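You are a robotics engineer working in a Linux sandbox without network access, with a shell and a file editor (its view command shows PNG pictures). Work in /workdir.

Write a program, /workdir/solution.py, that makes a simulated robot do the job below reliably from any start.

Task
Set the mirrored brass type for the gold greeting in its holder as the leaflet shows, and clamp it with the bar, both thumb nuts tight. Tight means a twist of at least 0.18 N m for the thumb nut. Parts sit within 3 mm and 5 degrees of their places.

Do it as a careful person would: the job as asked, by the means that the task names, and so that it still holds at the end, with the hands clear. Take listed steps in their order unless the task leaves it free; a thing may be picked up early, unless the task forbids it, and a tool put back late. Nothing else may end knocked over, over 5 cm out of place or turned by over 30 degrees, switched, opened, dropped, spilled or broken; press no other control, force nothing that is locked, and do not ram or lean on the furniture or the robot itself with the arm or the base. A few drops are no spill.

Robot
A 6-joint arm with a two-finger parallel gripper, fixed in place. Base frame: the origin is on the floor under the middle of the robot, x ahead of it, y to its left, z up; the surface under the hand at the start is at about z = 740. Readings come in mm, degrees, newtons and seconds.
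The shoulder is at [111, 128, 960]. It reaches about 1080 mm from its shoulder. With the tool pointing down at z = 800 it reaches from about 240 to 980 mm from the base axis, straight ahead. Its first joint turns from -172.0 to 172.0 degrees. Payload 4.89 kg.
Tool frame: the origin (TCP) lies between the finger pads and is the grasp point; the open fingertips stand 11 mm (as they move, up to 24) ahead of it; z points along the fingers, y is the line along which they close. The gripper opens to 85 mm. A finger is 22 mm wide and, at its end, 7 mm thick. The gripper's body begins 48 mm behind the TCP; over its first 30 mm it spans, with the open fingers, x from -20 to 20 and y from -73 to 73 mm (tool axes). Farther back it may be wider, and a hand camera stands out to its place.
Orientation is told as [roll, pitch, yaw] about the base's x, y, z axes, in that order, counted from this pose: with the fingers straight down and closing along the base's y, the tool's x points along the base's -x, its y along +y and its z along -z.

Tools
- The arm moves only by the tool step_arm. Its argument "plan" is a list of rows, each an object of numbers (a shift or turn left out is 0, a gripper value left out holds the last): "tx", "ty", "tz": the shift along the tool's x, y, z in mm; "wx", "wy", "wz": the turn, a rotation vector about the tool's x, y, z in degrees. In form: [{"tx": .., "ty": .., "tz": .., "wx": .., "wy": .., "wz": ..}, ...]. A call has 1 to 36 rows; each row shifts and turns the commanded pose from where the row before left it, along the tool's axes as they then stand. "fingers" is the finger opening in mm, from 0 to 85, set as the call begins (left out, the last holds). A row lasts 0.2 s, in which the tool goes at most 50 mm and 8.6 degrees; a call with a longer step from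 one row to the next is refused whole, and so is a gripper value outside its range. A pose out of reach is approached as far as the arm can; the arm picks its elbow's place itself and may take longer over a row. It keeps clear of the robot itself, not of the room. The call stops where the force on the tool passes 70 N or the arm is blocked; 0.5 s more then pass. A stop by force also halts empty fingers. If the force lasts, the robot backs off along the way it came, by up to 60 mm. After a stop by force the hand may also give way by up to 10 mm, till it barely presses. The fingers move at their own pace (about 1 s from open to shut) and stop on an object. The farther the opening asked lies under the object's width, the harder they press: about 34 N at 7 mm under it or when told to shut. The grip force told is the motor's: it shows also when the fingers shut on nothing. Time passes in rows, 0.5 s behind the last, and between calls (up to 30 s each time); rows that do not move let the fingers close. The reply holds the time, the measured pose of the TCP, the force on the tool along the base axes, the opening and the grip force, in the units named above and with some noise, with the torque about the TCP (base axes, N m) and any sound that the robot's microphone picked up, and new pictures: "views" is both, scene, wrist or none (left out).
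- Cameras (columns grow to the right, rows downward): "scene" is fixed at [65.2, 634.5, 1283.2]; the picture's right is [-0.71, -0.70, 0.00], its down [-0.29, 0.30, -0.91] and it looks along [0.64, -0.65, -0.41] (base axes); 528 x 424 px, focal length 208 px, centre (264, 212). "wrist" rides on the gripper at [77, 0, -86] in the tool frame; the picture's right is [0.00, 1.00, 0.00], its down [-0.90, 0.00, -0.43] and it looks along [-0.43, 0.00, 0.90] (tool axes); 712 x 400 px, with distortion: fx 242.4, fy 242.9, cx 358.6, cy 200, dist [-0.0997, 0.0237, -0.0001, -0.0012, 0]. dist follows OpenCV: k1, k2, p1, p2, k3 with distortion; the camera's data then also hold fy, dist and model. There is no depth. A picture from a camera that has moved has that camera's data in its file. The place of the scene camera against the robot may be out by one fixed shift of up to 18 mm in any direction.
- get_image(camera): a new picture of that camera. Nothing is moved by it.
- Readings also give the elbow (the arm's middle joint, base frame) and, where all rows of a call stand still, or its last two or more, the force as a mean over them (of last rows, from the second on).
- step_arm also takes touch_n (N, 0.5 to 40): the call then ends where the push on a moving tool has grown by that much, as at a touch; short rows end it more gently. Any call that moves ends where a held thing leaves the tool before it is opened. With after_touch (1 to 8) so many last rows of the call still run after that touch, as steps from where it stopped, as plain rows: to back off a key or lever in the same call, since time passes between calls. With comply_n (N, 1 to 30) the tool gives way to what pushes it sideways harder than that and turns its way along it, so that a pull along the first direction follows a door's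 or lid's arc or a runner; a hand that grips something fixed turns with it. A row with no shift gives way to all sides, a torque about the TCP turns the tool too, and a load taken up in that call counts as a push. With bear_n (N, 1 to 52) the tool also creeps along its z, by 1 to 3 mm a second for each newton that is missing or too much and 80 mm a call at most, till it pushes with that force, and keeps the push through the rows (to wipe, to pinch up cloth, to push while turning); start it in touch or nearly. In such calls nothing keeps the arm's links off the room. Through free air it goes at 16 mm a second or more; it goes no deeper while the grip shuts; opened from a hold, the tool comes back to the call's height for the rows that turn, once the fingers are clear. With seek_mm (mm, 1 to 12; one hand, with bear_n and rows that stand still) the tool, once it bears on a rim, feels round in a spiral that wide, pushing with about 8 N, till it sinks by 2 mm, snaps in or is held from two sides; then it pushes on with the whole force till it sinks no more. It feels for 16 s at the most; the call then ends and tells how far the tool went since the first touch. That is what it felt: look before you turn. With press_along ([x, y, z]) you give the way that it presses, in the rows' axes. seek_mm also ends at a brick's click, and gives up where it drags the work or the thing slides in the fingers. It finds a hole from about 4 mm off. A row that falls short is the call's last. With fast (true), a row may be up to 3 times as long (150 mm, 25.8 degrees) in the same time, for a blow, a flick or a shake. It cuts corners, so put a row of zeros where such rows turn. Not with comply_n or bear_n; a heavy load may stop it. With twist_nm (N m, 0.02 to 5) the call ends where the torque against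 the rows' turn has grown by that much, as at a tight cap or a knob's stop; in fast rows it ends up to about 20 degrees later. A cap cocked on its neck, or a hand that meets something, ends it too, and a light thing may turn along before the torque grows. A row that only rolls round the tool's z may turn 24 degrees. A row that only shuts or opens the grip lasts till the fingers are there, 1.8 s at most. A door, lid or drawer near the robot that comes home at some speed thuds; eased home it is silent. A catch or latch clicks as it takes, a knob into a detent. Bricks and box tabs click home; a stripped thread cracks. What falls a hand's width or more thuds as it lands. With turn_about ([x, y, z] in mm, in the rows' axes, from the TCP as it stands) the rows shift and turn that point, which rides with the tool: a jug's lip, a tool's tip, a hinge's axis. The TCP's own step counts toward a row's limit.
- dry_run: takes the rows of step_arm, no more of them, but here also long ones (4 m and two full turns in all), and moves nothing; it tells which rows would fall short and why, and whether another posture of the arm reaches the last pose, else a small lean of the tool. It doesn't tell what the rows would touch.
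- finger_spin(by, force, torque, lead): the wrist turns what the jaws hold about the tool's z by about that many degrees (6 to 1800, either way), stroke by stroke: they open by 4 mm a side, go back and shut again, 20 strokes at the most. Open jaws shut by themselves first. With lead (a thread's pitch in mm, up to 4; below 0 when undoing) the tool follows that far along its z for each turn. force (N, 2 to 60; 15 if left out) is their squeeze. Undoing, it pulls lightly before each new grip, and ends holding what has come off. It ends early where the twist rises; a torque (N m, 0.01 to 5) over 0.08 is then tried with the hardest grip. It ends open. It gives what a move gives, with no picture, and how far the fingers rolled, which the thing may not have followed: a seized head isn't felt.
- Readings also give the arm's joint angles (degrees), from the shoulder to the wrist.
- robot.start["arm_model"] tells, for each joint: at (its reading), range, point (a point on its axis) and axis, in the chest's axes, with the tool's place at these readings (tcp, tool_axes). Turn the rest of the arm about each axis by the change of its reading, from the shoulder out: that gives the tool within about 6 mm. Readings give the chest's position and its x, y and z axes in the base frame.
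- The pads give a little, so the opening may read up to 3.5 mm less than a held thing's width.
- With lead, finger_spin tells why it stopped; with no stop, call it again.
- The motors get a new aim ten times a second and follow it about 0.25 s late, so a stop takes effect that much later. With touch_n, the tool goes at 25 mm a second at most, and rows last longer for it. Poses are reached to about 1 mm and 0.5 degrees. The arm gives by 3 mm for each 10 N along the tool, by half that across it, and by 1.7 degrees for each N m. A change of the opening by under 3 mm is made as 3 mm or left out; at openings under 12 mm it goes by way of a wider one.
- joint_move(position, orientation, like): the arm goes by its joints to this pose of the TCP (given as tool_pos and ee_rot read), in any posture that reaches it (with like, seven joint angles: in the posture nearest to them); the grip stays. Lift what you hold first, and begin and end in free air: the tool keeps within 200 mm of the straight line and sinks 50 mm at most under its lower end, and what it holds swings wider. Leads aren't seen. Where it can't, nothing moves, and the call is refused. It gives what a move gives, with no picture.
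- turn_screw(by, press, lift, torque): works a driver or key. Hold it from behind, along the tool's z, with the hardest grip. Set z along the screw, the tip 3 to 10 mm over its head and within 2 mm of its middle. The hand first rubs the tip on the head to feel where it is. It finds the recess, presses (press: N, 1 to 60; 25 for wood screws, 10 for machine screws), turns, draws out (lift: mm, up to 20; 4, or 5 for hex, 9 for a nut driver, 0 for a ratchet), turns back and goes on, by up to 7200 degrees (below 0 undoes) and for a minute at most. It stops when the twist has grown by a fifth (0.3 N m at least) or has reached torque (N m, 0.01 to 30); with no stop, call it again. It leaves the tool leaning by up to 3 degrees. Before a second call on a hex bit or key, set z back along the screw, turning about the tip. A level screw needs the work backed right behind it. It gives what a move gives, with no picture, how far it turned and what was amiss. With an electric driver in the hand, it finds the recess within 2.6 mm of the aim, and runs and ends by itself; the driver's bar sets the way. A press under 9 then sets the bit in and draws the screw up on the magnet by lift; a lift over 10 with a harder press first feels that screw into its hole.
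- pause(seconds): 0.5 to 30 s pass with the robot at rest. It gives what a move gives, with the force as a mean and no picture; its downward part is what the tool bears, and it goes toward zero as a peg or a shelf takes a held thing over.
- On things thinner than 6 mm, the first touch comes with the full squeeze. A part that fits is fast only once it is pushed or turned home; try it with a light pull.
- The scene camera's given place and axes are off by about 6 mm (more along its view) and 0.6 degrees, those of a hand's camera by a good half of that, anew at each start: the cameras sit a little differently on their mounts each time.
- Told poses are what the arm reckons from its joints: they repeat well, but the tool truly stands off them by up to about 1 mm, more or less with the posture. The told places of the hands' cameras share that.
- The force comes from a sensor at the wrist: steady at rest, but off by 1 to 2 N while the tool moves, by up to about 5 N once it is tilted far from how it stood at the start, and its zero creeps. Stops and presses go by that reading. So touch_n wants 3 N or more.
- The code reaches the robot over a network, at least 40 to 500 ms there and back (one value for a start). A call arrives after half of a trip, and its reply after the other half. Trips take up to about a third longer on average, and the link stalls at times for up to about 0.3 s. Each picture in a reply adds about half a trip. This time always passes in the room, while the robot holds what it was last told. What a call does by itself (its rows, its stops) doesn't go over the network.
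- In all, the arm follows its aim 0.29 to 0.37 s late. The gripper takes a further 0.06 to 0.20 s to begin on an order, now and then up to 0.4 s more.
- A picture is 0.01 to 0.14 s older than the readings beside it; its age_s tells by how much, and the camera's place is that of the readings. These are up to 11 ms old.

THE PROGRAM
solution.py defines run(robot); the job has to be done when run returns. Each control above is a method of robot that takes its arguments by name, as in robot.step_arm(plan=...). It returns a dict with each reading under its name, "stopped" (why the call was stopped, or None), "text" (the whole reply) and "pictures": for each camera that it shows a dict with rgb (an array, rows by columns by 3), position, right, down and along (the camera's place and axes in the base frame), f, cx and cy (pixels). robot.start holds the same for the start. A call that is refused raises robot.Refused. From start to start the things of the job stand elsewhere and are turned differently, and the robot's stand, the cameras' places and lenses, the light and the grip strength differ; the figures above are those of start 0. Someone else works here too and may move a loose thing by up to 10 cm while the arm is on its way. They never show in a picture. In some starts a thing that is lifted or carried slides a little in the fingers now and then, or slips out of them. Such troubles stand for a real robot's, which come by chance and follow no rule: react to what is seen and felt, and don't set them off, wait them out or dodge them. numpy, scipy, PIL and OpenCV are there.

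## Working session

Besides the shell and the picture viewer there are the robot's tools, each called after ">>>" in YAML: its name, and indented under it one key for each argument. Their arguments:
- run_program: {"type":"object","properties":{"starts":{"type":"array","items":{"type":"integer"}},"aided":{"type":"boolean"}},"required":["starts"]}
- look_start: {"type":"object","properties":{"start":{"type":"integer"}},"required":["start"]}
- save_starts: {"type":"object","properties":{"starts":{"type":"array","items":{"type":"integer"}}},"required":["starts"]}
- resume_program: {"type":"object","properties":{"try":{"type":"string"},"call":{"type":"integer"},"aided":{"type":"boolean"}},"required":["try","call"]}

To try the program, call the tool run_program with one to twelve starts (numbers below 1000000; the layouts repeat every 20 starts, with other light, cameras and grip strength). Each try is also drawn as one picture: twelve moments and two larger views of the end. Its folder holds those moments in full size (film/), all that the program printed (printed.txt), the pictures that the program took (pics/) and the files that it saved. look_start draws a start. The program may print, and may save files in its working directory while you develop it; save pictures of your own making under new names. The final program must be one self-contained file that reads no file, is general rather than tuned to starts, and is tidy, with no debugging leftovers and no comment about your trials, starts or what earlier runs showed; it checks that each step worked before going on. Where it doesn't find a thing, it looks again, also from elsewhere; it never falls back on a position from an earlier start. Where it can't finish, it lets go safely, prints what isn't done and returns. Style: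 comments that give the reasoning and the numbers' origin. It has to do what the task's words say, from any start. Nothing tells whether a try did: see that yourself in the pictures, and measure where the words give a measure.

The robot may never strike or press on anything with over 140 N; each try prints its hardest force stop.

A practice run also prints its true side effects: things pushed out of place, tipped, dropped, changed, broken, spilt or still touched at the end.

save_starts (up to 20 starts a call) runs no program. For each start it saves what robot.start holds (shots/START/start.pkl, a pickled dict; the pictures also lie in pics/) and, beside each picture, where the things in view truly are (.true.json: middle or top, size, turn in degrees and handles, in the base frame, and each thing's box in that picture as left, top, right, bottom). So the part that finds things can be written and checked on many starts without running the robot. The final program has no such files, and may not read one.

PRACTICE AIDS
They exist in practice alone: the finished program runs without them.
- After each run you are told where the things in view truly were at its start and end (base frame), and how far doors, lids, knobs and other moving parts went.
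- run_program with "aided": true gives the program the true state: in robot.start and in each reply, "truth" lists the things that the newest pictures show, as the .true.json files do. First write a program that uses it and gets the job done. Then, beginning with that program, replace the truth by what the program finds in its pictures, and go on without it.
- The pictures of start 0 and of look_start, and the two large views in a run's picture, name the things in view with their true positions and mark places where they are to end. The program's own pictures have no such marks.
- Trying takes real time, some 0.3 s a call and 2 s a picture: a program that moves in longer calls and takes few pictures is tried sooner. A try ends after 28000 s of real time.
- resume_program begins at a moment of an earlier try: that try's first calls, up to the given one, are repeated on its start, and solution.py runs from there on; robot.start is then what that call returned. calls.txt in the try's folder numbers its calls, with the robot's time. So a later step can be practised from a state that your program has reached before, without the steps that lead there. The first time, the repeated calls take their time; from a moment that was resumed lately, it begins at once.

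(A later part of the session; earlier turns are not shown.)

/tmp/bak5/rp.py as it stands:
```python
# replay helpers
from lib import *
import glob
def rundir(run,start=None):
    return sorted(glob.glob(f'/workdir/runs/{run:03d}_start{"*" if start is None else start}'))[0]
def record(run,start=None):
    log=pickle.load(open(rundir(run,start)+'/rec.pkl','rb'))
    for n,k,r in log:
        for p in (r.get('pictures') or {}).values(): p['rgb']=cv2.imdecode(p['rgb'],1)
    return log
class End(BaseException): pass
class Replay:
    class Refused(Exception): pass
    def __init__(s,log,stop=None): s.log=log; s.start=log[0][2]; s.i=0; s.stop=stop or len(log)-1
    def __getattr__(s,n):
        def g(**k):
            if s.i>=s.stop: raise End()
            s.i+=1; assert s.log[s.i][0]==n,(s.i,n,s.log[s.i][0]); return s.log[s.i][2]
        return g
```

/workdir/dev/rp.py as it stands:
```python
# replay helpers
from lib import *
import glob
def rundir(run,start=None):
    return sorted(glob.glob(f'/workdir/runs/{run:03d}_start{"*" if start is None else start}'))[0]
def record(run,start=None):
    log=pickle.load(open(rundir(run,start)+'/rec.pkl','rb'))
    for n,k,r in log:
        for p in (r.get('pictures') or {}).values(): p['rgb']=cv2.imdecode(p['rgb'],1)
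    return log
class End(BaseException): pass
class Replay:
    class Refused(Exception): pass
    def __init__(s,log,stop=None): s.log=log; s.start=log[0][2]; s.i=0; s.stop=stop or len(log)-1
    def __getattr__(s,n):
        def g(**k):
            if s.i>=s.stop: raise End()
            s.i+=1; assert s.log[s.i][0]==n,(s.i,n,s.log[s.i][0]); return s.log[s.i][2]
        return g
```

```bash
cd /workdir/dev; cat p8_hands.py; cat lg.py cl.py pic.py; ls ../runs | tail -20
```

```text
# ---------------------------------------------------------------------------------------
# Picking things up and putting them down
# ---------------------------------------------------------------------------------------
class Grip:
    """A way to hold a thing: the tool's pose in the thing's axes, and the width gripped.

    The fingers close along the y of the axes given and point along their -z, pitched by so
    many degrees. Their ends lie that far past the centre and aside of it."""

    def __init__(self, centre, axes, width, pitch=0, past=0, aside=0):
        turn = spin(axes) @ spin((0, pitch, 0)) @ FINGERS_DOWN
        self.pose = frame(centre, turn) @ frame((aside, 0, past - tip_ahead(width)))
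        self.width = width
        self.hold = 1.0             # how much of the contact needed for a firm hold it has


def setting_grips(name):
    """Grips from above with which the thing can be set in its place, the best first."""
    if name in WIDTH:
        # The fingertips stay 5 mm over the holder's walls, and the 22 mm wide fingers keep
        # 2.5 mm back from the side that will lie against the block before.
        x = min(0.0, WIDTH[name] / 2 - 13.5)
        return [Grip((x, 0, 14), (0, 0, yaw), HEAD) for yaw in (180, 0)]
    if name in NUTS:
        return [Grip((0, 0, 2.5), (0, 0, yaw), 2 * NUT_RADIUS) for yaw in range(0, 360, 15)]
    # Held by an end, the bar's 2.7 N would turn it in a weak grip. Between the type there is
    # no room for fingers, so they take only its upper half, which lets it just reach the studs.
    # 20 mm off its middle, the camera sees an end of it.
    return [Grip((side * x, 0, BAR[2] / 2), (0, 0, 90 + 90 * side), BAR[1]) for x in (20, -20) for side in (1, -1)]


@functools.cache
def shifting_grips(name):
    """Grips from all round, for moving a thing that cannot be taken by a setting grip."""
    # Pairs of faces: their middle, their axes, how far apart they are, and their size.
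    if name in WIDTH:
        faces = [((0, 0, 19), (0, 0, yaw), HEAD, (WIDTH[name], NECK - SHOULDER)) for yaw in (0, 180)]
        faces += [((0, 0, 15), (0, 0, yaw), WIDTH[name], (HEAD, NECK)) for yaw in (90, -90)]
        faces += [((0, 0, 16), (roll, 0, 0), FACE, (WIDTH[name] - 6, HEAD - 6)) for roll in (90, -90)]
    elif name in NUTS:
        faces = [((0, 0, 6), (0, 0, yaw), 2 * NUT_RADIUS, (4, NUT_HEIGHT)) for yaw in range(0, 360, 20)]
        faces += [((0, 0, 6), (roll, 0, 0), NUT_HEIGHT, (20, 20)) for roll in (90, -90)]
    else:
        faces = [((x, 0, 5), (0, 0, yaw), BAR[1], (22, BAR[2])) for x in (0, 30, -30) for yaw in (0, 180)]
        faces += [((x, 0, 5), (roll, 0, 0), BAR[2], (22, BAR[1])) for x in (0, 30, -30) for roll in (90, -90)]
    grips = []
    for centre, axes, width, (across, high) in faces:
        spots = level_grid((0, 0, 0), 4, 1).reshape(-1, 3)[:, (0, 2, 1)] * (across / 9, 0, high / 9)
        spots = carry(frame(centre, axes), spots)
        for pitch, past, aside in itertools.product(range(0, 360, 10), (9, 6, 3, 0, -3), (0, -5, 5)):
            grip = Grip(centre, axes, width, pitch, past, aside)
            x, _, z = local(grip.pose, spots).T
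            # The outermost 1.5 mm of a pad may miss; 220 mm^2, or most of a small face, is firm.
            share = np.mean((np.abs(x) < 9.5) & (z < tip_ahead(width) - 1.5))
            grip.hold = min(1.0, share / min(0.7, 220 / (across * high)))
            grips += [grip] * int(grip.hold > 0.25)
    return grips


def ways_up(name):
    """The directions in a thing that may be up when it is put down: first the wanted ones, then
    those that lead there. Bar and nuts fall flat from a slant; turning over goes by way of a side."""
    if name in WIDTH:
        return [(0, 0, 1)], [(1, 0, 0), (-1, 0, 0), (0, 1, 0), (0, -1, 0)]
    if name in NUTS:
        return [(0, 0, 1)], *([(*side, z) for side in circle(1, 36)] for z in (1.2, 0))
    return [(0, 0, 1), (1e-6, 0, -1)], [(0, y, z) for y in (1, -1) for z in (1.2, -1.2)]


def lean_of(tool):
    return 180.0 - tilt_of(tool)


def backed(tool, distance):
    return tool @ frame((0, 0, -distance))


class Handler(Scout):
    """Takes things wherever and however they lie."""

    HOVER = 50.0                    # how far back from a grip the last picture is taken
    MAX_LEAN = 62.0                 # beyond that the hand's body nears the bench

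    def __init__(self, robot):
        super().__init__(robot)
        self.grip = None

    def opening(self, name, grip):
        """The widest opening with which the grip can be reached, or None if there is no room."""
        tool = self.poses[name] @ grip.pose
        if lean_of(tool) > self.MAX_LEAN or self.room(tool, grip.width + 4) < 0.8:
            return None
        for gap in grip.width + np.array([16, 11, 7, 5]):
            way = [tool, backed(tool, 12), backed(tool, 25), self.aloft(backed(tool, self.HOVER), gap),
                   raised(tool, 60)]
            if all(self.room(pose, gap) > 0.8 for pose in way[:-1]) and self.arm.solve(way[-1]) is not None:
                return gap
        return None

    def resting_tool(self, name, in_hand, width, spot, ups):
        """The tool's pose for resting the thing on the spot with one of these directions up.
        Where a finger would meet the bench first, the thing is left a little way to fall."""
        outward = unit(spot * (1, 1, 0))
        for up, fall in itertools.product(ups, (0, 4, 12)):
            turn = spin(swing(unit(np.array(up, float)), UP))
            tools = [SHAPES[name].laid(spin((0, 0, yaw)) @ turn, spot + UP * fall) @ np.linalg.inv(in_hand)
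                     for yaw in range(0, 360, 30)]
            if lean_of(tools[0]) > self.MAX_LEAN or (fall > 4 and name in WIDTH):
                continue
            # Best with the fingers pointing away from the robot, or the camera on its side.
            for tool in sorted(tools, key=lambda t: outward @ (t[:3, 0] - 4 * t[:3, 2]))[:8]:
                if all(self.room(t, width + 12, name) > 1 for t in (tool, backed(tool, 40), raised(tool, 60))):
                    return tool
        return None

    def choose_grip(self, name):
        """A grip, the opening for it, and whether the thing can be set in place with it."""
        pose = self.poses[name]
        grips = setting_grips(name)
        if name not in WIDTH:
            # The camera is best on the robot's side, away from the leaflet.
            grips.sort(key=lambda g: unit(pose[:3, 3]) @ (pose @ g.pose)[:3, 0] + 2 * (g.pose[0, 0] * g.pose[0, 3] < -10))
        for grip in grips:
            if gap := self.opening(name, grip):
                return grip, gap, True
        spot = self.free_spot()
        # Failing all else, a slight hold will do to bring it out into the open as it lies.
        for ups, hold in [(ups, 0.45) for ups in ways_up(name)] + [([pose[2, :3]], 0.0)]:
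            def strain(grip):
                """Much lean now or when putting down, a slight hold, or a hand that has to roll."""
                tool = pose @ grip.pose
                after = np.degrees(np.arccos(min(1.0, np.max(unit(np.array(ups, float)) @ -grip.pose[:3, 2]))))
                lean = max(lean_of(tool), after)
                return lean + 50 * (1 - grip.hold) + 60 * abs(tool[2, 1]) if lean < self.MAX_LEAN else np.inf

            for grip in sorted((g for g in shifting_grips(name) if g.hold > hold and strain(g) < np.inf), key=strain):
                if gap := self.opening(name, grip):
                    if self.resting_tool(name, np.linalg.inv(grip.pose), grip.width, spot, ups) is not None:
                        return grip, gap, False
        self.slide_out(name)
        raise Setback(f'there was no room to grip the {name}')

    def slide_out(self, name):
        """Press the shut fingertips on a thing that is hemmed in, and slide it to where it has room."""
        shape, pose = SHAPES[name], self.poses[name]
        points = carry(pose, np.vstack([skin(corners, 5) for corners in shape.boxes]))
        middle, top = carry(pose, shape.middle), points[:, 2].max()
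        gripped = np.linalg.norm(points - middle, axis=1) < 35
        walls = [(p, corners) for p, corners in self.solids(name)
                 if carry(p, corner_points(corners))[:, 2].max() > points[:, 2].min() + 3]

        def rooms(shift):
            return np.min([box_distance(points + shift, *wall) for wall in walls], axis=0)

        # It may brush past what it touches now, and wants 16 mm round it for a finger.
        best, slide, brush = -np.inf, np.zeros(3), min(rooms(0).min(), 0.0) - 1.0
        for way in np.c_[circle(1, 72), np.zeros(72)]:
            for length in range(10, 180, 10):
                room = rooms(length * way)
                if room.min() < brush:
                    break
                if (gain := min(room[gripped].min(), 16) - 0.04 * length) > best:
                    best, slide = gain, length * way
        tools = [tool_pose((*middle[:2], top + tip_ahead(0)), yaw_of(pose) + yaw) for yaw in range(0, 360, 15)]
        tool = max(tools, key=lambda t: min(8, *(self.room(shifted(t, s * slide), 0, name) for s in (0, 0.5, 1)))
                   + abs(t[:3, 0] @ pose[:3, 0]))
        self.lose(name)
        self.travel(self.aloft(raised(tool, 20), 0), 0)
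        self.go(raised(tool, 8), step_mm=15)
        if self.arm.feel(raised(tool, middle[2] - top), 5, 1.5):
            # The pads grip better than the bench; 2 mm more make the push about 10 N.
            self.go(raised(self.arm.aim, -2), free=False)
            self.arm.feel(shifted(self.arm.aim, slide), 14, 4)
            self.last_seen[name] = shifted(pose, slide)

    def holding(self):
        """The pads give up to 3.5 mm; empty, the fingers shut right up."""
        return self.held is not None and -4.5 < self.arm.gap - self.grip.width < 3

    def check_hold(self):
        if not self.holding():
            raise Setback(f'the {self.held} is not in the fingers')

    def pick(self, name):
        """Lift the thing. True if it is held by a setting grip."""
        if name not in self.poses:
            self.search(name)
        for _ in range(3):
            grip, gap, for_setting = self.choose_grip(name)
            before = self.poses[name]
            hover = backed(before @ grip.pose, self.HOVER)
            self.travel(self.aloft(hover, gap), gap, look=True)
            view = self.snap()
            if name in WIDTH:
                self.note_blocks(view, self.glyphs(view), name)
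            if not self.confirm(name, view):
                self.lose(name)
                raise Setback(f'the {name} is not where it was')
            tool = self.poses[name] @ grip.pose
            change = between(before @ grip.pose, tool)
            if np.linalg.norm(change[:3, 3]) < 8 and abs(yaw_of(change)) < 10 and (gap := self.opening(name, grip)):
                break
        else:
            raise Setback(f'the {name} does not stay put')
        self.go(backed(tool, 35), backed(tool, 22), fingers=float(gap))
        touched = self.arm.feel(tool, 6, 4)
        short = between(self.arm.pose, tool)[2, 3]
        if touched and short > 2:
            self.lose(name)
            self.go(backed(tool, 35))
            raise Setback(f'the fingers met something on the way to the {name}')
        # The arm lands within a millimetre or so, which a shallow grip cannot spare.
        if not touched and short > 0.8:
            self.arm.feel(backed(self.arm.aim, -short), 6, 1)
        self.arm.set_fingers(0)
        self.held, self.grip, self.in_hand = name, grip, between(self.arm.pose, self.poses.pop(name))
        # The pads draw the thing to the middle between them.
        self.in_hand[1, 3] = np.linalg.inv(grip.pose)[1, 3]
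        self.check_hold()
        self.go(raised(self.arm.aim, 12), step_mm=6)
        self.go(self.aloft(self.arm.aim, grip.width), step_mm=15)
        self.check_hold()
        return for_setting

    def let_go(self, more, back):
        """Open by so much more than the grip, and draw back out of the way."""
        self.check_hold()
        name, self.held = self.held, None
        self.poses[name] = self.arm.pose @ self.in_hand
        self.arm.set_fingers(self.grip.width + more)
        self.go(backed(self.arm.aim, back), step_mm=15, look=True)

    def put_down(self):
        """Rest what is held on bare bench, upright if the grip allows."""
        name, width = self.held, self.grip.width
        spot = self.free_spot()
        tool = self.resting_tool(name, self.in_hand, width, spot, sum(ways_up(name), []))
        if tool is None:
            tool = tool_pose(spot, np.degrees(np.arctan2(spot[1], spot[0])))
            tool = raised(tool, BENCH - self.lowest(tool, width))
        self.travel(self.aloft(tool, width), step_mm=20)
        self.go(raised(tool, 20), step_mm=15)
        self.arm.feel(raised(tool, -12), 5, 3)
        self.let_go(12, 40)
        self.lose(name)

    def take(self, name):
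        """End with the thing held by a setting grip, shifting it first where need be."""
        for _ in range(4):
            if self.held == name or self.pick(name):
                return
            self.put_down()
        raise Setback(f'the {name} could not be stood upright')

    def recover(self):
        """After a setback: rise clear, and note if the thing in the fingers has gone."""
        arm = self.arm
        arm.run([arm.aim] * 2, free=False)
        if self.held and not self.holding():
            self.last_seen[self.held] = arm.pose @ self.in_hand
            self.held = None
            # Fingers that shut on the wrong thing, or at a slant, must not lift it.
            if arm.gap > 3:
                arm.set_fingers(min(arm.gap + 10, 85))
        self.go(self.aloft(raised(arm.aim, 10), arm.gap), step_mm=15)


import sys,re,glob
# lg.py run start from to : part of a log
d=sorted(glob.glob(f'/workdir/runs/{int(sys.argv[1]):03d}_start{sys.argv[2]}'))[0]
L=open(d+'/log.txt').read().split('\n'); rs=[tuple(map(int,a.split('-'))) for a in sys.argv[3:]]
for l in L:
    m=re.match(r'\[(\d+)\]',l)
    if m and any(a<=int(m[1])<=b for a,b in rs): print(re.sub(' +',' ',l)[:150])
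from rp import *
log=record(int(sys.argv[1]),int(sys.argv[2]))
for i in range(int(sys.argv[3]),min(int(sys.argv[4])+1,len(log))):
    r=log[i][2]; k=log[i][1]
    print(i,*[f'{a}={b}' for a,b in k.items() if a not in('plan','views')],len(k.get('plan',[])),r['t'],*r['tool_pos'],'|',*r['ee_rot'],'|',*r['force'],'|',r['finger_gap'],(r['stopped'] or '')[11:45])
from rp import *
log=record(int(sys.argv[1]),int(sys.argv[2])); ims=[]
for i in map(int,sys.argv[3:]):
    while 'wrist' not in (log[i][2].get('pictures') or {}): i+=1
    im=log[i][2]['pictures']['wrist']['rgb'][:,:,::-1].copy()
    cv2.putText(im,str(i),(5,20),0,0.7,(255,255,255),2); ims.append(im)
mont(ims,2 if len(ims)>1 else 1)
036_start19
036_start3
036_start4
036_start5
037_start100
037_start101
037_start102
037_start103
037_start104
037_start105
037_start106
037_start107
037_start108
037_start3
038_start209
038_start210
038_start211
038_start212
038_start213
038_start214
```

```bash
cd /workdir/dev; python3 lg.py 38 213 215-330 | head -150
```

```text
[218] DROP first nut [565.9 367.8 831.4]
[220] !! Setback: dropped
[220] recover t 667.80
[222] search first nut t 670.60
[223] examine first nut [563.4 408.3 758. ] t 673.10
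[226] find_pose [562.7 406.7 752.5] tilt 1.40 yaw -120.30 share 0.90 vote 0.9765024
[226] fit examine ['first nut'] [-0.1 0. 0. 0. -0. -0.1] 0.91
[226] run_nut_down first nut t 685.60
[226] grip [ 0. 0. 26.5] lean 0.00 33.00 True at [562.9 406.9 752. ]
[227] fit confirm first nut [-0.2 0.2 0. -0. -0. -0. ] 0.91
[233] fit hover first nut [-0.5 0.3 -0.2 -0. 0. 0. ] 0.70
[235] feel False [0.3 0. 1.4] yaw 139.79 F [ 0.1 0.5 -0.6] M [-0.7 0.1 0.2] gap 26.00
[237] !! Setback: the first nut went down past the start of the thread
[237] recover t 714.00
[239] run_nut_down first nut t 717.10
[240] fit reach_nut ['first nut'] [-0.1 0.2 -0.4 0. 0. 0. ] 0.78
[240] fit reach_nut ['first nut'] [-0.2 0.2 -5. 0. 0. 0. ] 0.78
[242] !! Setback: the first nut has to be turned over
[242] recover t 723.10
[244] run_nut_down first nut t 726.10
[244] spot [748.2 -80.7 740. ]
[244] grip [ -2. -11.3 -3.6] lean 50.00 42.00 False at [528.4 377.5 782. ]
[245] fit confirm first nut [-0.6 -0.3 0.2 0.5 -0. -0.1] 0.89
[250] put_down t 744.80
[250] spot [748.2 -80.7 740. ]
[251] DROP first nut [627. 152. 827.3]
[253] !! Setback: dropped
[253] recover t 753.60
[255] search first nut t 756.50
[266] examine first nut [332.7 -8.1 758. ] t 795.70
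[267] !! Cannot go on: the first nut was not found
[268] !! Not done: first nut not in place, second nut not in place, first nut not tight, second nut not tight
```

```bash
cd /workdir/dev; python3 lg.py 38 214 0-400 | tail -60; ls ../runs/038_start214
```

```text
[114] find_pose [ 560.6 -213.4 740.7] tilt 1.14 yaw 114.99 share 0.73 vote 0.16391543
[114] fit examine ['T'] [-0.1 0.2 0. 0. 0. -0. ] 0.69
[114] review t 331.10
[116] fit follow_holder [ 1. 0.5 -0.8 0. 0. -0. ] 0.99
[116] set_block T 1 t 344.70
[116] grip [-0.5 0. 37.8] lean 0.00 39.00 True at [ 560.3 -213.8 740. ]
[117] fit confirm T [-0.3 0.1 0. 0. 0. 0.2] 0.72
[124] fit hover T [-0.4 -0. -0.8 -0.2 -0.2 -0.3] 0.86
[124] fit follow_holder [-1.1 -1. -1.3 0. 0. 0.2] 0.88
[126] feel False [-2.5 -0.7 12.3] yaw -0.21 F [-0.4 0.8 -0.7] M [-1.2 -0.9 0. ] gap 27.90
[127] feel True [-2.8 0.1 -0.9] yaw -0.21 F [-0.7 -0. 1.5] M [ 0.7 -1.2 0.1] gap 27.90
[129] feel True [0.5 0.2 2.3] yaw -0.21 F [-1.1 -0.4 -0.9] M [ 0.7 -0.7 0. ] gap 27.90
[130] feel True [ 0.5 0.3 -0.5] yaw -0.21 F [-0. 0.2 -2.1] M [-0.3 -0.1 0. ] gap 27.90
[132] fit sits T [ 0.5 -0.1 -0.5 0. 0. 0. ] 1.00
[132] set_block H 0 t 378.60
[132] grip [ 0. 0. 37.8] lean 0.00 44.00 True at [666.8 -64.2 747. ]
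[134] fit confirm H [-0.8 -0.2 0. 0. 0. -0. ] 0.78
[141] fit hover H [-0.6 -0.1 -0.8 -0.3 -0.2 -0.5] 0.84
[143] feel False [-1.9 0. 12. ] yaw -0.05 F [-0.7 -0.2 -1.4] M [ 0.2 -1. 0.1] gap 27.90
[144] feel True [ 0.4 0.4 12.3] yaw -0.05 F [-2. 1.1 -1.2] M [-1.4 -1.8 0. ] gap 27.90
[145] feel False [ 0.4 0.4 -0.9] yaw -0.05 F [-1.1 0.9 2.9] M [ 0.1 -1.3 0. ] gap 27.90
[147] fit sits H [ 0.3 0.4 -1.2 0. 0. -0.1] 1.00
[147] set_block L 0 t 418.60
[147] grip [-3. 0. 37.8] lean 0.00 44.00 True at [576.4 -17.5 747. ]
[149] fit confirm L [-0.2 -0.3 0. 0. 0. -0.1] 0.68
[156] DROP L [ 601.6 -262.4 839.3]
[158] !! Setback: dropped
[158] recover t 448.90
[160] search L t 451.40
[161] examine L [ 615.1 -266.3 768. ] t 455.70
[164] find_pose [ 618.9 -261.5 779.8] tilt 89.51 yaw 122.58 share 0.27 vote 0.4023081
[165] examine L [ 622.3 -267. 768. ] t 473.30
[168] find_pose [ 619.2 -261.5 777.2] tilt 91.92 yaw -58.33 share 0.35 vote 0.44179213
[168] examine L [ 644.2 -272.2 758. ] t 484.20
[171] find_pose [ 604.1 -264.3 760.9] tilt 16.82 yaw 33.20 share 0.22 vote 0.4529704
[174] examine L [ 632.2 -230.1 758. ] t 512.20
[177] find_pose [ 614. -251.3 775.3] tilt 97.48 yaw -53.94 share 0.36 vote 0.43527523
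[178] examine L [ 671. -271.4 758. ] t 528.70
[181] find_pose [ 597.2 -255.7 790.5] tilt 119.28 yaw 43.41 share 0.23 vote 0.4426535
[182] examine L [ 656. -311.6 758. ] t 545.10
[185] find_pose [ 598.9 -252.6 785.4] tilt 122.16 yaw 42.63 share 0.33 vote 0.45209035
[186] examine L [ 601. -290.1 768. ] t 563.00
[189] find_pose [ 589.4 -253.6 767.8] tilt 80.70 yaw 45.44 share 0.50 vote 0.8744104
[189] fit examine ['L'] [-2.5 0. -2.7 0. 0.2 -0. ] 0.29
[189] review t 574.90
[191] fit follow_holder [ 1. 1. -0.7 0. 0. 0. ] 0.97
[191] fit sits star [ 0.1 0.6 -0.1 0. 0. -0.1] 0.21
[191] search star t 590.10
[194] examine star [ 616.8 -250.3 758. ] t 597.70
[197] find_pose [ 618.1 -274. 777. ] tilt 83.71 yaw -145.22 share 0.34 vote 0.3611501
[199] examine star [ 613.9 -279.4 758. ] t 616.80
[202] find_pose [ 601.6 -267.3 768.8] tilt 159.94 yaw 178.52 share 0.24 vote 0.38262874
[204] examine star [ 642.1 -300.9 758. ] t 635.60
[207] find_pose [ 624.7 -254.8 770. ] tilt 99.69 yaw -41.42 share 0.26 vote 0.39552972
[209] examine star [ 803.4 -512.9 756. ] t 656.50
[212] find_pose [ 804.5 -510.6 767.3] tilt 69.03 yaw 172.15 share 0.39 vote -0.058191806
[214] examine star [ 619.6 -278.2 758. ] t 679.00
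[217] find_pose [ 611.1 -257.2 781.2] tilt 126.24 yaw -5.06 share 0.28 vote 0.3291277
[218] !! Cannot go on: the star was not found
[219] !! Not done: star not in place, W not in place, I not in place, T not in place, H not in place, L not in place, O not in place, V not in place, 
calls.txt
film
film.png
log.txt
pics
printed.txt
rec.pkl
solution.py
states.pkl
```

```bash
cd /workdir/dev; cat p4_fit.py p5_find.py
```

```text
# How a colour changes from outside an edge to inside it, as weights of red, green and blue.
PALER, DARKER, BRASSIER, ANY = (0.6, 0.2, 0.6), (-0.6, -0.6, -0.5), (0.6, 0.2, -0.8), (0, 0, 0)


class Shape:
    """A rigid thing: points along its edges, and boxes for the room that it takes up."""

    def __init__(self, *boxes):
        self.boxes = list(boxes)
        self.rows = np.zeros((0, 16))
        corners = np.vstack(boxes)
        self.middle = (corners.min(axis=0) + corners.max(axis=0)) / 2
        self.radius = np.linalg.norm(corners - self.middle, axis=1).max()

    def edge(self, a, b, face, other, colour, crease=False, spacing=2.5):
        """An edge between two faces. It counts where it is part of the outline as seen;
        a crease counts whenever its first face is seen."""
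        a, b = np.asarray(a, float), np.asarray(b, float)
        count = max(1, round(np.linalg.norm(b - a) / spacing))
        points = a + (b - a) * (np.arange(count)[:, None] + 0.5) / count
        rest = np.r_[unit(b - a), face, other, colour, crease]
        self.rows = np.vstack([self.rows, np.c_[points, np.tile(rest, (count, 1))]])

    def prism(self, outline, low, high, colour, rim=None, base=True, spacing=2.5):
        """An upright prism on an anticlockwise outline; rim is the colour of a marked top."""
        corners = np.c_[outline, np.zeros(len(outline))]
        normals = unit(np.cross(np.roll(corners, -1, 0) - corners, UP))
        for a, b, normal, before in zip(corners, np.roll(corners, -1, 0), normals, np.roll(normals, 1, 0)):
            self.edge(a + UP * high, b + UP * high, UP, normal, rim or colour, rim is not None, spacing)
            if high > low:
                self.edge(a + UP * low, a + UP * high, before, normal, colour, False, spacing)
                if base:
                    self.edge(a + UP * low, b + UP * low, -UP, normal, colour, False, spacing)
        return self

    def solids(self, pose):
        return [(pose, corners) for corners in self.boxes]

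    def corners(self, pose):
        return carry(pose, np.vstack([corner_points(corners) for corners in self.boxes]))

    def turned_over(self, pose):
        return pose @ frame(2 * self.middle, (180, 0, 0))

    def laid(self, turn, point):
        """The pose at this turn with the middle over the point and the lowest corner level with it."""
        pose = frame(turn=turn) @ frame(-self.middle)
        return shifted(pose, point - UP * self.corners(pose)[:, 2].min())


def rectangle(x, y):
    return np.array([(1, -1), (1, 1), (-1, 1), (-1, -1)]) * (x / 2, y / 2)


def circle(radius, count, centre=(0, 0)):
    angle = np.arange(count) * 2 * np.pi / count
    return np.c_[np.cos(angle), np.sin(angle)] * radius + centre


GLYPH_SCALE = 16                    # pixels per mm of the drawn glyphs


@functools.cache
def glyph_picture(name):
    """The glyph as it stands on its block, mirrored, on a 48 mm square with y running down
    the rows. Letters are 4.1 mm strokes whose middles keep 4.2 mm from the head's edges."""
    a, b = WIDTH[name] / 2 - 4.2, 9.8
    t = np.linspace(0, 2 * np.pi, 121)
    strokes = {
        'W': [[(-a, b), (-6.9, -b), (0, 5.95), (6.9, -b), (a, b)]],
        'V': [[(-a, b), (0, -b), (a, b)]],
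        'T': [[(-a, b), (a, b)], [(0, b), (0, -b)]],
        'O': [np.c_[a * np.cos(t), b * np.sin(t)]],
        'L': [[(a, b), (a, -b), (-a, -b)]],
        'K': [[(a, b), (a, -b)], [(-a, b), (a, -1), (-a, -b)]],
        'I': [[(-a, b), (a, b)], [(-a, -b), (a, -b)], [(0, b), (0, -b)]],
        'H': [[(a, b), (a, -b)], [(-a, b), (-a, -b)], [(-a, 0), (a, 0)]],
        'E': [[(-a, b), (a, b), (a, -b), (-a, -b)], [(a, 0), (-4.35, 0)]],
        'A': [[(-a, -b), (0, b), (a, -b)], [(-7, -3.5), (7, -3.5)]]}
    areas = {
        'star': circle(1, 10)[:, ::-1] * np.tile([[11.05], [4.84]], (5, 1)),
        'heart': np.c_[16 * np.sin(t) ** 3, 2.35 + 13 * np.cos(t) - 5 * np.cos(2 * t)
                       - 2 * np.cos(3 * t) - np.cos(4 * t)] * 13 / 16}

    def pixels(points):
        return np.round((np.array(points) + 24) * GLYPH_SCALE * 16).astype(np.int32)

    picture = np.zeros((48 * GLYPH_SCALE + 1,) * 2, np.uint8)
    if name in areas:
        return cv2.fillPoly(picture, [pixels(areas[name])], 1, cv2.LINE_8, 4)
    return cv2.polylines(picture, [pixels(s) for s in strokes[name]], False, 1, 64, cv2.LINE_8, 4)


@functools.cache
def block_shape(name, body=True):
    width = WIDTH[name]
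    shape = Shape(box(width, FOOT, (0, SHOULDER)), box(width, HEAD, (0, NECK)))
    contours, levels = cv2.findContours(glyph_picture(name), cv2.RETR_CCOMP, cv2.CHAIN_APPROX_NONE)
    for contour, level in zip(contours, levels[0]):
        if (cv2.contourArea(contour, True) > 0) != (level[3] < 0):
            contour = contour[::-1]
        points = cv2.blur(contour[:, 0].astype(float), (1, 7)) / GLYPH_SCALE - 24
        points = np.c_[points, np.full(len(points), FACE)]
        for a, b in zip(points[4:-12:20], points[12:-4:20]):
            shape.edge(a, b, UP, unit(np.cross(b - a, UP)), PALER, True)
    if body:
        shape.prism(rectangle(width, HEAD), SHOULDER, NECK, BRASSIER, rim=DARKER, base=False)
        shape.prism(rectangle(width - 0.3, FOOT - 0.3), 0.15, SHOULDER - 0.15, BRASSIER)
    return shape


def holder_shape():
    """Its upright faces mirror the bench, so only the rims of its top faces show well. They
    are rounded and appear about 0.35 mm inside and under the sharp corner."""
    length, width, thick = PLATE
    shape = Shape(box(length, width, (0, thick)))
    shape.prism(rectangle(length - 0.7, width - 0.7), thick - 0.35, thick - 0.35, PALER, rim=PALER, spacing=3)
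    for s in (1, -1):
        shape.boxes += [box(144, (s * CHANNEL_SIDE, s * 49.4), (0, SIDE_WALL_TOP)),
                        box((s * CHANNEL_END, s * 72), 2 * CHANNEL_SIDE, (0, END_WALL_TOP)),
                        box((s * (STUD_X - 8), s * (STUD_X + 8)), 16, (0, COLLAR_TOP)),
                        box((s * (STUD_X - 3), s * (STUD_X + 3)), 6, (0, STUD_TOP))]
        top = SIDE_WALL_TOP - 0.2
        shape.edge((-70, s * 49.2, top), (70, s * 49.2, top), UP, (0, s, 0), PALER, spacing=4)
    return shape


def rest_board_shape():
    """Two wooden rests for the bar lie on its -x half, two pegs stand on the other."""
    width, length, thick = REST_BOARD
    shape = Shape(box(width, length, (0, thick)))
    for s in (1, -1):
        shape.boxes += [box((-60, 0), (s * 64, s * 76), (0, REST_TOP)),
                        box((39, 46), (s * 37, s * 43), (0, thick + 6))]
    return shape.prism(rectangle(width - 0.5, length - 0.5), thick, thick, PALER, rim=PALER, spacing=4)


def bar_shape():
    length, width, thick = BAR
    shape = Shape(box(length, width, (0, thick)))
    return shape.prism(rectangle(length, width), 0, thick, DARKER, spacing=2)


def nut_shape():
    """Knurled outside, so its outline lies a little inside the full radius."""
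    shape = Shape(box(24, 11, (0, NUT_HEIGHT)), box(11, 24, (0, NUT_HEIGHT)), box(18.5, 18.5, (0, NUT_HEIGHT)))
    shape.prism(circle(NUT_RADIUS - 0.15, 40), 0.2, NUT_HEIGHT - 0.2, BRASSIER, rim=BRASSIER)
    shape.prism(circle(3.0, 20)[::-1], NUT_HEIGHT, NUT_HEIGHT, BRASSIER, rim=(0.8, 0.6, 0))
    # Its underside looks just like its top.
    mirrored = shape.rows * ((1, 1, -1) * 4 + (1,) * 4) + NUT_HEIGHT * np.eye(16)[2]
    shape.rows = np.vstack([shape.rows, mirrored])
    return shape


SHAPES = {'tray': Shape(box(TRAY, TRAY, (0, TRAY_TOP))), 'holder': holder_shape(),
          'rest board': rest_board_shape(), 'bar': bar_shape(),
          'leaflet': Shape(box(LEAFLET[0] + 20, (0, 170), (-100, LEAFLET[1]))),
          **{name: nut_shape() for name in NUTS}, **{name: block_shape(name) for name in WIDTH}}


def find_edges(view, shape, pose, reach, solids=()):
    """Look for each visible edge point within reach pixels of where the pose puts it.

    Returns the points found (in the shape's axes), their pixels, the edge normals in the
    picture, and how many points were looked for."""
    points, along, face, other, colour = np.split(shape.rows[:, :15], 5, axis=1)
    to_eye = unit(local(pose, view.eye) - points)
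    first, second = np.sum(face * to_eye, 1), np.sum(other * to_eye, 1)
    wanted = np.where(shape.rows[:, 15] > 0, first > 0.2, (first > 0) != (second > 0))
    wanted[wanted] = view.sees(carry(pose, points[wanted]), [*shape.solids(pose), *solids])
    if not wanted.any():
        return np.zeros((0, 3)), np.zeros((0, 2)), np.zeros((0, 2)), 0
    points, colour = points[wanted], colour[wanted]
    outward = np.where(shape.rows[:, 15:] > 0, other, face + other)[wanted]
    pixels = view.project(carry(pose, points))
    tangent = unit(view.project(carry(pose, points + 0.1 * along[wanted])) - pixels)
    normal = tangent[:, ::-1] * (1, -1)
    normal *= np.sign(np.sum(normal * (view.project(carry(pose, points + 0.1 * outward)) - pixels), 1))[:, None]

    offsets = np.arange(-reach - 1.5, reach + 1.51, 0.25)
    across = pixels[:, None] + offsets[:, None] * normal[:, None]
    profile = sum(view.sample(across + s * tangent[:, None]) for s in (-0.8, 0, 0.8)) / 3
    profile = cv2.GaussianBlur(profile, (7, 1), 1.5)
    change, offsets = profile[:, :-4] - profile[:, 4:], offsets[2:-2]
    strength = np.linalg.norm(change, axis=2)
    peak = np.zeros(strength.shape, bool)
    peak[:, 1:-1] = (strength[:, 1:-1] > strength[:, :-2]) & (strength[:, 1:-1] >= strength[:, 2:])
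    peak &= np.einsum('ijk,ik->ij', change, colour) >= 0.1 * strength * colour.any(axis=1)[:, None]
    peak &= strength > 6                # grey levels per pixel: about three times the grain
    best = np.argmax(peak * strength * np.exp(-(offsets / reach) ** 2), axis=1)
    found = np.flatnonzero(peak[np.arange(len(best)), best])
    left, middle, right = (strength[found, best[found] + i] for i in (-1, 0, 1))
    offset = offsets[best[found]] + 0.125 * (left - right) / (left - 2 * middle + right)
    return points[found], pixels[found] + offset[:, None] * normal[found], normal[found], len(points)



def fit(shape, pose, views, slack, reaches=(4, 2.5, 1.5, 1.5), solids=()):
    """Move the pose till the shape's edges lie on those in the views.

    slack is how far off the pose may be, along and about the shape's own axes; 0 holds that
    part fixed. Returns the pose and the share of the visible edge points that agree with it."""
    slack = np.asarray(slack, float)
    free = np.flatnonzero(slack)
    start, x, share = pose, np.zeros(6), 0.0

    def posed(values):
        return start @ frame(values[:3], values[3:])

    for reach in reaches:
        matches = [find_edges(view, shape, pose, reach, solids) for view in views]
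        if sum(len(m[0]) for m in matches) < 12:
            return start, 0.0

        def misses(values):
            return np.concatenate([np.sum((view.project(carry(posed(values), m[0])) - m[1]) * m[2], 1)
                                   for view, m in zip(views, matches)])

        miss = misses(x)
        slope = np.transpose([(misses(x + 0.01 * np.eye(6)[i]) - miss) / 0.01 for i in free])
        for _ in range(4):
            # Neighbouring points err alike, so each counts as if it were good to 1.5 px only.
            weight = 1 / (1 + (miss / (0.3 * reach)) ** 2) / 1.5 ** 2
            x[free] -= np.linalg.solve(slope.T * weight @ slope + np.diag(slack[free] ** -2),
                                       slope.T * weight @ miss + x[free] / slack[free] ** 2)
            miss = misses(x)
        pose = posed(x)
        share = np.sum(np.abs(miss) < 0.8) / sum(m[3] for m in matches)
    return pose, float(share)


def best_fit(shape, poses, views, slack, solids=()):
    """The best fit from any of the poses. A long reach pulls in a pose that is some 4 mm off,
    but may snap to a stronger edge nearby, so a short one is tried too."""
    return max((fit(shape, pose, views, slack, reaches, solids) for pose in poses
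                for reaches in ((2, 1.5, 1.5), (7, 4, 2.5, 1.5, 1.5))), key=lambda result: result[1])


# ---------------------------------------------------------------------------------------
# Finding things by colour and outline
# ---------------------------------------------------------------------------------------
def ramp(value, low, high):
    return np.clip((value - low) / (high - low), 0, 1)


def level_grid(centre, half, step):
    """Points of a level square round the centre; x runs along the rows, y down the columns."""
    ticks = np.arange(-round(half / step), round(half / step) + 1) * step
    x, y = np.meshgrid(ticks, ticks)
    return np.stack([x, y, 0 * x], -1) + centre


def log_colour(pixels):
    """Log of green, of red over green and of blue over green; the 6 tames grain in the dark."""
    red, green, blue = np.moveaxis(np.log(np.maximum(pixels, 0) + 6), -1, 0)
    return np.stack([green, red - green, blue - green], -1)


def bench_colour(view):
    """The bench is the greenest large thing within the arm's reach."""
    points = level_grid((400, 100, BENCH), 800, 16).reshape(-1, 3)
    points = points[view.sees(points) & (np.hypot(points[:, 0], points[:, 1]) < 1000)]
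    colours = log_colour(view.sample(view.project(points)[None], cv2.blur(view.image, (3, 3)))[0])
    colours = colours[colours[:, 0] > np.median(colours[:, 0]) - 0.5]
    colours = colours[colours[:, 1] - colours[:, 2] < 0.35]         # leaves out brass and wood
    greenness = -colours[:, 1] - colours[:, 2]
    colour = np.median(colours[greenness >= np.percentile(greenness, 85)], axis=0)
    for _ in range(3):
        colour = np.median(colours[np.linalg.norm(colours[:, 1:] - colour[1:], axis=1) < 0.07], axis=0)
    return colour


class Tones:
    """How much each pixel looks like each material, from 0 to 1.

    Taken against the bench, log colours hardly depend on the light: grey metal is 0.15 redder
    and 0.08 bluer, the tray 0.45 redder, a glyph 0.25 redder and 0.4 less blue, brass far
    less blue than that, and the bar about 0.5 darker."""

    def __init__(self, view, bench):
        light, red, blue = np.moveaxis(log_colour(view.image) - bench, -1, 0)
        _, soft_red, soft_blue = np.moveaxis(log_colour(cv2.blur(view.image, (3, 3))) - bench, -1, 0)
        self.bench = ramp(np.hypot(soft_red, 0.8 * soft_blue), 0.12, 0.06)
        if np.mean(self.bench > 0.9) > 0.03:
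            light = light - np.median(light[self.bench > 0.9])
        self.bench *= ramp(light, -0.9, -0.6)
        self.brown = ramp(soft_red, 0.24, 0.32)
        self.grey = (1 - self.bench) * (1 - self.brown) * ramp(soft_blue, -0.25, -0.15) * ramp(light, -0.4, -0.2)
        self.dark = ramp(light, -0.1, -0.35) * ramp(soft_blue, -0.02, 0.05) * (1 - self.brown)
        self.white = self.grey * ramp(light, 0.15, 0.35)
        pale = np.exp(light + np.minimum(blue + 0.5, 0))
        self.glyph = pale * ramp(blue, -0.1, -0.25) * ramp(red - 0.5 * -blue, 0.3, 0.2)
        self.brass = np.maximum(ramp(blue, -0.2, -0.35) * ramp(blue + red, 0.1, -0.05),
                                cv2.dilate(ramp(self.glyph, 0.6, 0.9), np.ones((3, 3))))


def top_view(views, images, points, unseen):
    """The mean of the images, one for each view, over the points."""
    total, count = np.zeros(points.shape[:2], np.float32), np.zeros(points.shape[:2], np.float32)
    for view, image in zip(views, images):
        # Steep views are sharper and less misled by the height of things.
        weight = view.sees(points) * unit(view.eye - points)[..., 2] ** 4
        total += weight * view.sample(view.project(points), image.astype(np.float32))
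        count += weight
    return np.where(count > 0, total / np.maximum(count, 1e-9), unseen).astype(np.float32)


def find_pattern(views, parts, centre, half, step, yaws):
    """The level pose within half of the centre at which a pattern fits best, and a score up to 1.

    Each part of the pattern is an image for each view, and a test that tells the points
    (in the pattern's axes) at which those images should be bright."""
    size = 260                          # reaches past the corners of the largest pattern
    offsets = level_grid((0, 0, 0), size, step)
    kept = np.any([test(offsets[..., 0], offsets[..., 1]) for _, test in parts], axis=0)
    size = np.linalg.norm(offsets[kept], axis=-1).max()
    offsets, points = level_grid((0, 0, 0), size, step), level_grid(centre, half + size, step)
    # What is not seen counts half, so that a partly hidden thing still stands out.
    maps = [top_view(views, images, points, 0.5) for images, _ in parts]
    allowed = np.linalg.norm(points - centre, axis=-1) <= half
    best = (flat(*centre), 0.0)
    for yaw in yaws:
        x, y, _ = np.moveaxis(local(flat(0, 0, 0, yaw), offsets), -1, 0)
        score = allowed.astype(np.float32)
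        for level, (_, test) in zip(maps, parts):
            kernel = test(x, y).astype(np.float32)
            score *= cv2.filter2D(level, -1, kernel / kernel.sum(), borderType=cv2.BORDER_CONSTANT)
        index = np.unravel_index(score.argmax(), score.shape)
        if score[index] > best[1]:
            best = (flat(*points[index], yaw), float(score[index]))
    return best


def find_rectangle(views, inside, outside, centre, half, size, step=4.0, band=12.0):
    """A rectangle that is bright in the inside images, with a band round it that is bright
    in the outside ones."""
    def out(x, y):
        return np.maximum(np.abs(x) - size[0] / 2, np.abs(y) - size[1] / 2)

    parts = [(inside, lambda x, y: (out(x, y) < 0) & (out(x, y) > -2 * band)),
             (outside, lambda x, y: (out(x, y) > 0) & (out(x, y) < band))]
    yaws = np.arange(0, 90 if size[0] == size[1] else 180, np.degrees(3 * step / max(size)))
    return find_pattern(views, parts, centre, half, step, yaws)


def find_bar(views, near, half):
    """The middle of the bar, taken to lie level at the height of its rests."""
    dark = [view.tones.dark for view in views]
    centre = (near[0], near[1], BENCH + REST_TOP + BAR[2] / 2)
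    return find_rectangle(views, dark, [1 - d for d in dark], centre, half, BAR[:2], 3, 9)


def find_leaflet(views, centre, half):
    """Its foot is a pale stripe with bare bench before it and beyond both ends."""
    end = LEAFLET[0] / 2
    pale, bare = [1 - v.tones.bench - v.tones.dark for v in views], [v.tones.bench for v in views]
    parts = [([v.tones.white for v in views], lambda x, y: (np.abs(x) < end) & (y > 0) & (y < 12)),
             (pale, lambda x, y: (np.abs(x) < end) & (y > 0) & (y < 100)),
             (bare, lambda x, y: (np.abs(x) < end) & (y < 0) & (y > -18)),
             (bare, lambda x, y: (np.abs(np.abs(x) - end - 20) < 12) & (np.abs(y) < 12))]
    foot, score = find_pattern(views, parts, centre, half, 6.0, np.arange(0, 360, 2.5))
    return foot @ frame(turn=(-LEAFLET_LEAN, 0, 0)), score


@functools.cache
def glyph_templates():
    """Every glyph at every 5 degrees, round its centroid, at 1 mm a pixel."""
    keys, pictures = [], []
    for name in WIDTH:
        picture = cv2.GaussianBlur(glyph_picture(name).astype(np.float32), (0, 0), 0.9 * GLYPH_SCALE)
        centroid = np.argwhere(glyph_picture(name)).mean(axis=0)[::-1] / GLYPH_SCALE - 24
        for yaw in range(0, 360, 5):
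            at = local(flat(0, 0, 0, yaw), level_grid((0, 0, 0), 21, 1))[..., :2] + centroid
            at = ((at + 24) * GLYPH_SCALE).astype(np.float32)
            pictures.append(cv2.remap(picture, at[..., 0], at[..., 1], cv2.INTER_LINEAR).ravel())
            keys.append((name, flat(0, 0, 0, yaw) @ flat(*-centroid, -FACE)))
    pictures = np.array(pictures)
    return keys, unit(pictures - pictures.mean(axis=1, keepdims=True))


def blobs(view, mask, z, smallest, largest):
    """Patches of the mask whose area on the level z lies between the limits (mm^2):
    each one's centroid on that level, and its pixels."""
    count, labels, stats, centres = cv2.connectedComponentsWithStats(mask.astype(np.uint8))
    for label in range(1, count):
        if stats[label, 4] < 12:
            continue
        a, b, c = view.on_level(centres[label] + [(0, 0), (1, 0), (0, 1)], z)
        if smallest < stats[label, 4] * abs(np.cross(b - a, c - a)[2]) < largest and view.sees(a[None])[0]:
            patch = labels == label
            yield view.on_level(np.argwhere(patch)[:, ::-1], z).mean(axis=0), patch


def find_glyphs(view, z, screens=()):
    """Blocks that stand face up with their glyph at about the height z, as {name: pose}.
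    What would be behind one of the screens (solids) is passed over."""
    keys, templates = glyph_templates()
    patches, found = [], {}
    # Against the palest spot in a wide window the brass shoulders drop out; in a narrow
    # one a shaded glyph stays in.
    for window in (25, 9):
        peak = cv2.dilate(view.tones.glyph, np.ones((window, window), np.uint8))
        patches += blobs(view, (view.tones.glyph > 0.6 * peak) & (peak > 0.8), z, 70, 650)
    for centre, patch in patches:
        if not view.sees(centre[None], screens)[0]:
            continue
        picture = view.sample(view.project(level_grid(centre, 21, 1)), patch.astype(np.float32))
        picture = cv2.GaussianBlur(picture, (0, 0), 0.7).ravel()
        likeness = templates @ unit(picture - picture.mean())
        name, offset = keys[likeness.argmax()]
        if likeness.max() > max(0.75, found.get(name, (0,))[0] + 0.03):
            pose, share = fit(block_shape(name, False), flat(*centre) @ offset, [view],
                              (6, 6, 8, 0, 0, 5), (2.5, 2, 1.5))
            if share > 0.7:
                found[name] = (likeness.max(), pose)
    return {name: pose for name, (_, pose) in found.items()}


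def outlines(view, solids):
    """The outline of each solid in the picture, in eighths of a pixel."""
    return [cv2.convexHull(np.int32(8 * view.project(carry(pose, corner_points(corners)))))
            for pose, corners in solids]


def painted(outline_list, shape, origin=(0, 0)):
    mask = np.zeros(shape, np.uint8)
    for outline in outline_list:
        cv2.fillConvexPoly(mask, outline - 8 * np.int32(origin), 1, cv2.LINE_8, 3)
    return mask


def unexplained(view, image, solids):
    """An image of a material turned into votes: +1 for it, -1 against it, and 0 where the
    hand or a known solid is in the picture."""
    known = painted(outlines(view, [*view.hand[:-1], *solids]), image.shape)
    return ((2 * image - 1) * (1 - cv2.dilate(known, np.ones((3, 3))))).astype(np.float32)


def covered(views, votes, solids):
    """The sum of the votes inside the outline of the solids, and how many were cast there."""
    total = cast = 0.0
    for view, image in zip(views, votes):
        shapes = outlines(view, solids)
        pixels = np.vstack(shapes)[:, 0] // 8
        low, high = np.maximum(pixels.min(axis=0), 0), np.maximum(pixels.max(axis=0) + 2, 0)
        patch = image[low[1]:high[1], low[0]:high[0]]
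        if patch.size:
            inside = patch[painted(shapes, patch.shape, low) > 0]
            total, cast = total + inside.sum(), cast + np.abs(inside).sum()
    return total, cast


def find_middle(views, votes, near, radius):
    """The point near the one given round which all views show the material within the radius."""
    ticks = np.arange(-36, 37, 3.0)
    points = np.stack(np.meshgrid(ticks, ticks, np.arange(6, 66, 3.0)), -1).reshape(-1, len(ticks), 3)
    points += (near[0], near[1], BENCH)
    score = -np.linalg.norm(points - near, axis=-1) / 300
    for view, image in zip(views, votes):
        sigma = 0.7 * radius * view.focal[0] / np.linalg.norm(view.eye - near)
        score += view.sample(view.project(points), cv2.GaussianBlur(image, (0, 0), sigma))
    return points.reshape(-1, 3)[score.argmax()]


def all_ways_up(tilts, yaws):
    """Turns spread evenly over the directions of a thing's z axis, at each of the yaws."""
    return [spin((0, 0, bearing)) @ spin((tilt, 0, 0)) @ spin((0, 0, yaw)) for tilt in tilts for yaw in yaws
            for bearing in np.linspace(0, 360, max(1, round(12 * np.sin(np.radians(tilt)))), endpoint=False)]


def find_pose(shape, views, votes, starts, guesses, solids):
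    """The pose of a thing that may lie any way up. The best of the starts are nudged till
    the outline covers the most votes; these and the guesses are then fitted to the edges.

    Returns the pose, its share of agreeing edge points, and its mean vote."""
    def cover(pose):
        return covered(views, votes, shape.solids(pose))[0]

    def nudged(pose, mm):
        best = cover(pose)
        # Turns are taken about the middle, and move the farthest corner about as much.
        steps = np.eye(6) * np.repeat([mm, np.degrees(1.3 * mm / shape.radius)], 3)
        for _ in range(4):
            before = best
            for step in [*steps, *-steps]:
                trial = pose @ frame(shape.middle + step[:3], step[3:]) @ frame(-shape.middle)
                if (score := cover(trial)) > best:
                    pose, best = trial, score
            if best == before:
                break
        return pose

    poses = starts
    for mm, keep in ((4, 24), (2, 12), (1, 6)):
        poses = [nudged(p, mm) for p in sorted(poses, key=cover, reverse=True)[:keep]]
    # The outline is the same after half a turn; only a glyph tells the two apart.
    fits = [fit(shape, p @ flat(0, 0, 0, half), views, (3, 3, 3, 8, 8, 8), solids=solids)
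            for p in poses for half in (0, 180)]
    fits += [best_fit(shape, [p], views, (4, 4, 6, 8, 8, 8), solids) for p in guesses]
    most = max(1.0, *(cover(p) for p in poses))
    pose = max(fits, key=lambda f: f[1] + cover(f[0]) / most)[0]
    pose, share = fit(shape, pose, views, (3, 3, 3, 12, 12, 12), solids=solids)
    total, cast = covered(views, votes, shape.solids(pose))
    return pose, share, total / max(cast, 1.0)
```

```bash
cd /workdir/dev; python3 pic.py 38 214 161 162 163 164
```

```text
(no output)
```

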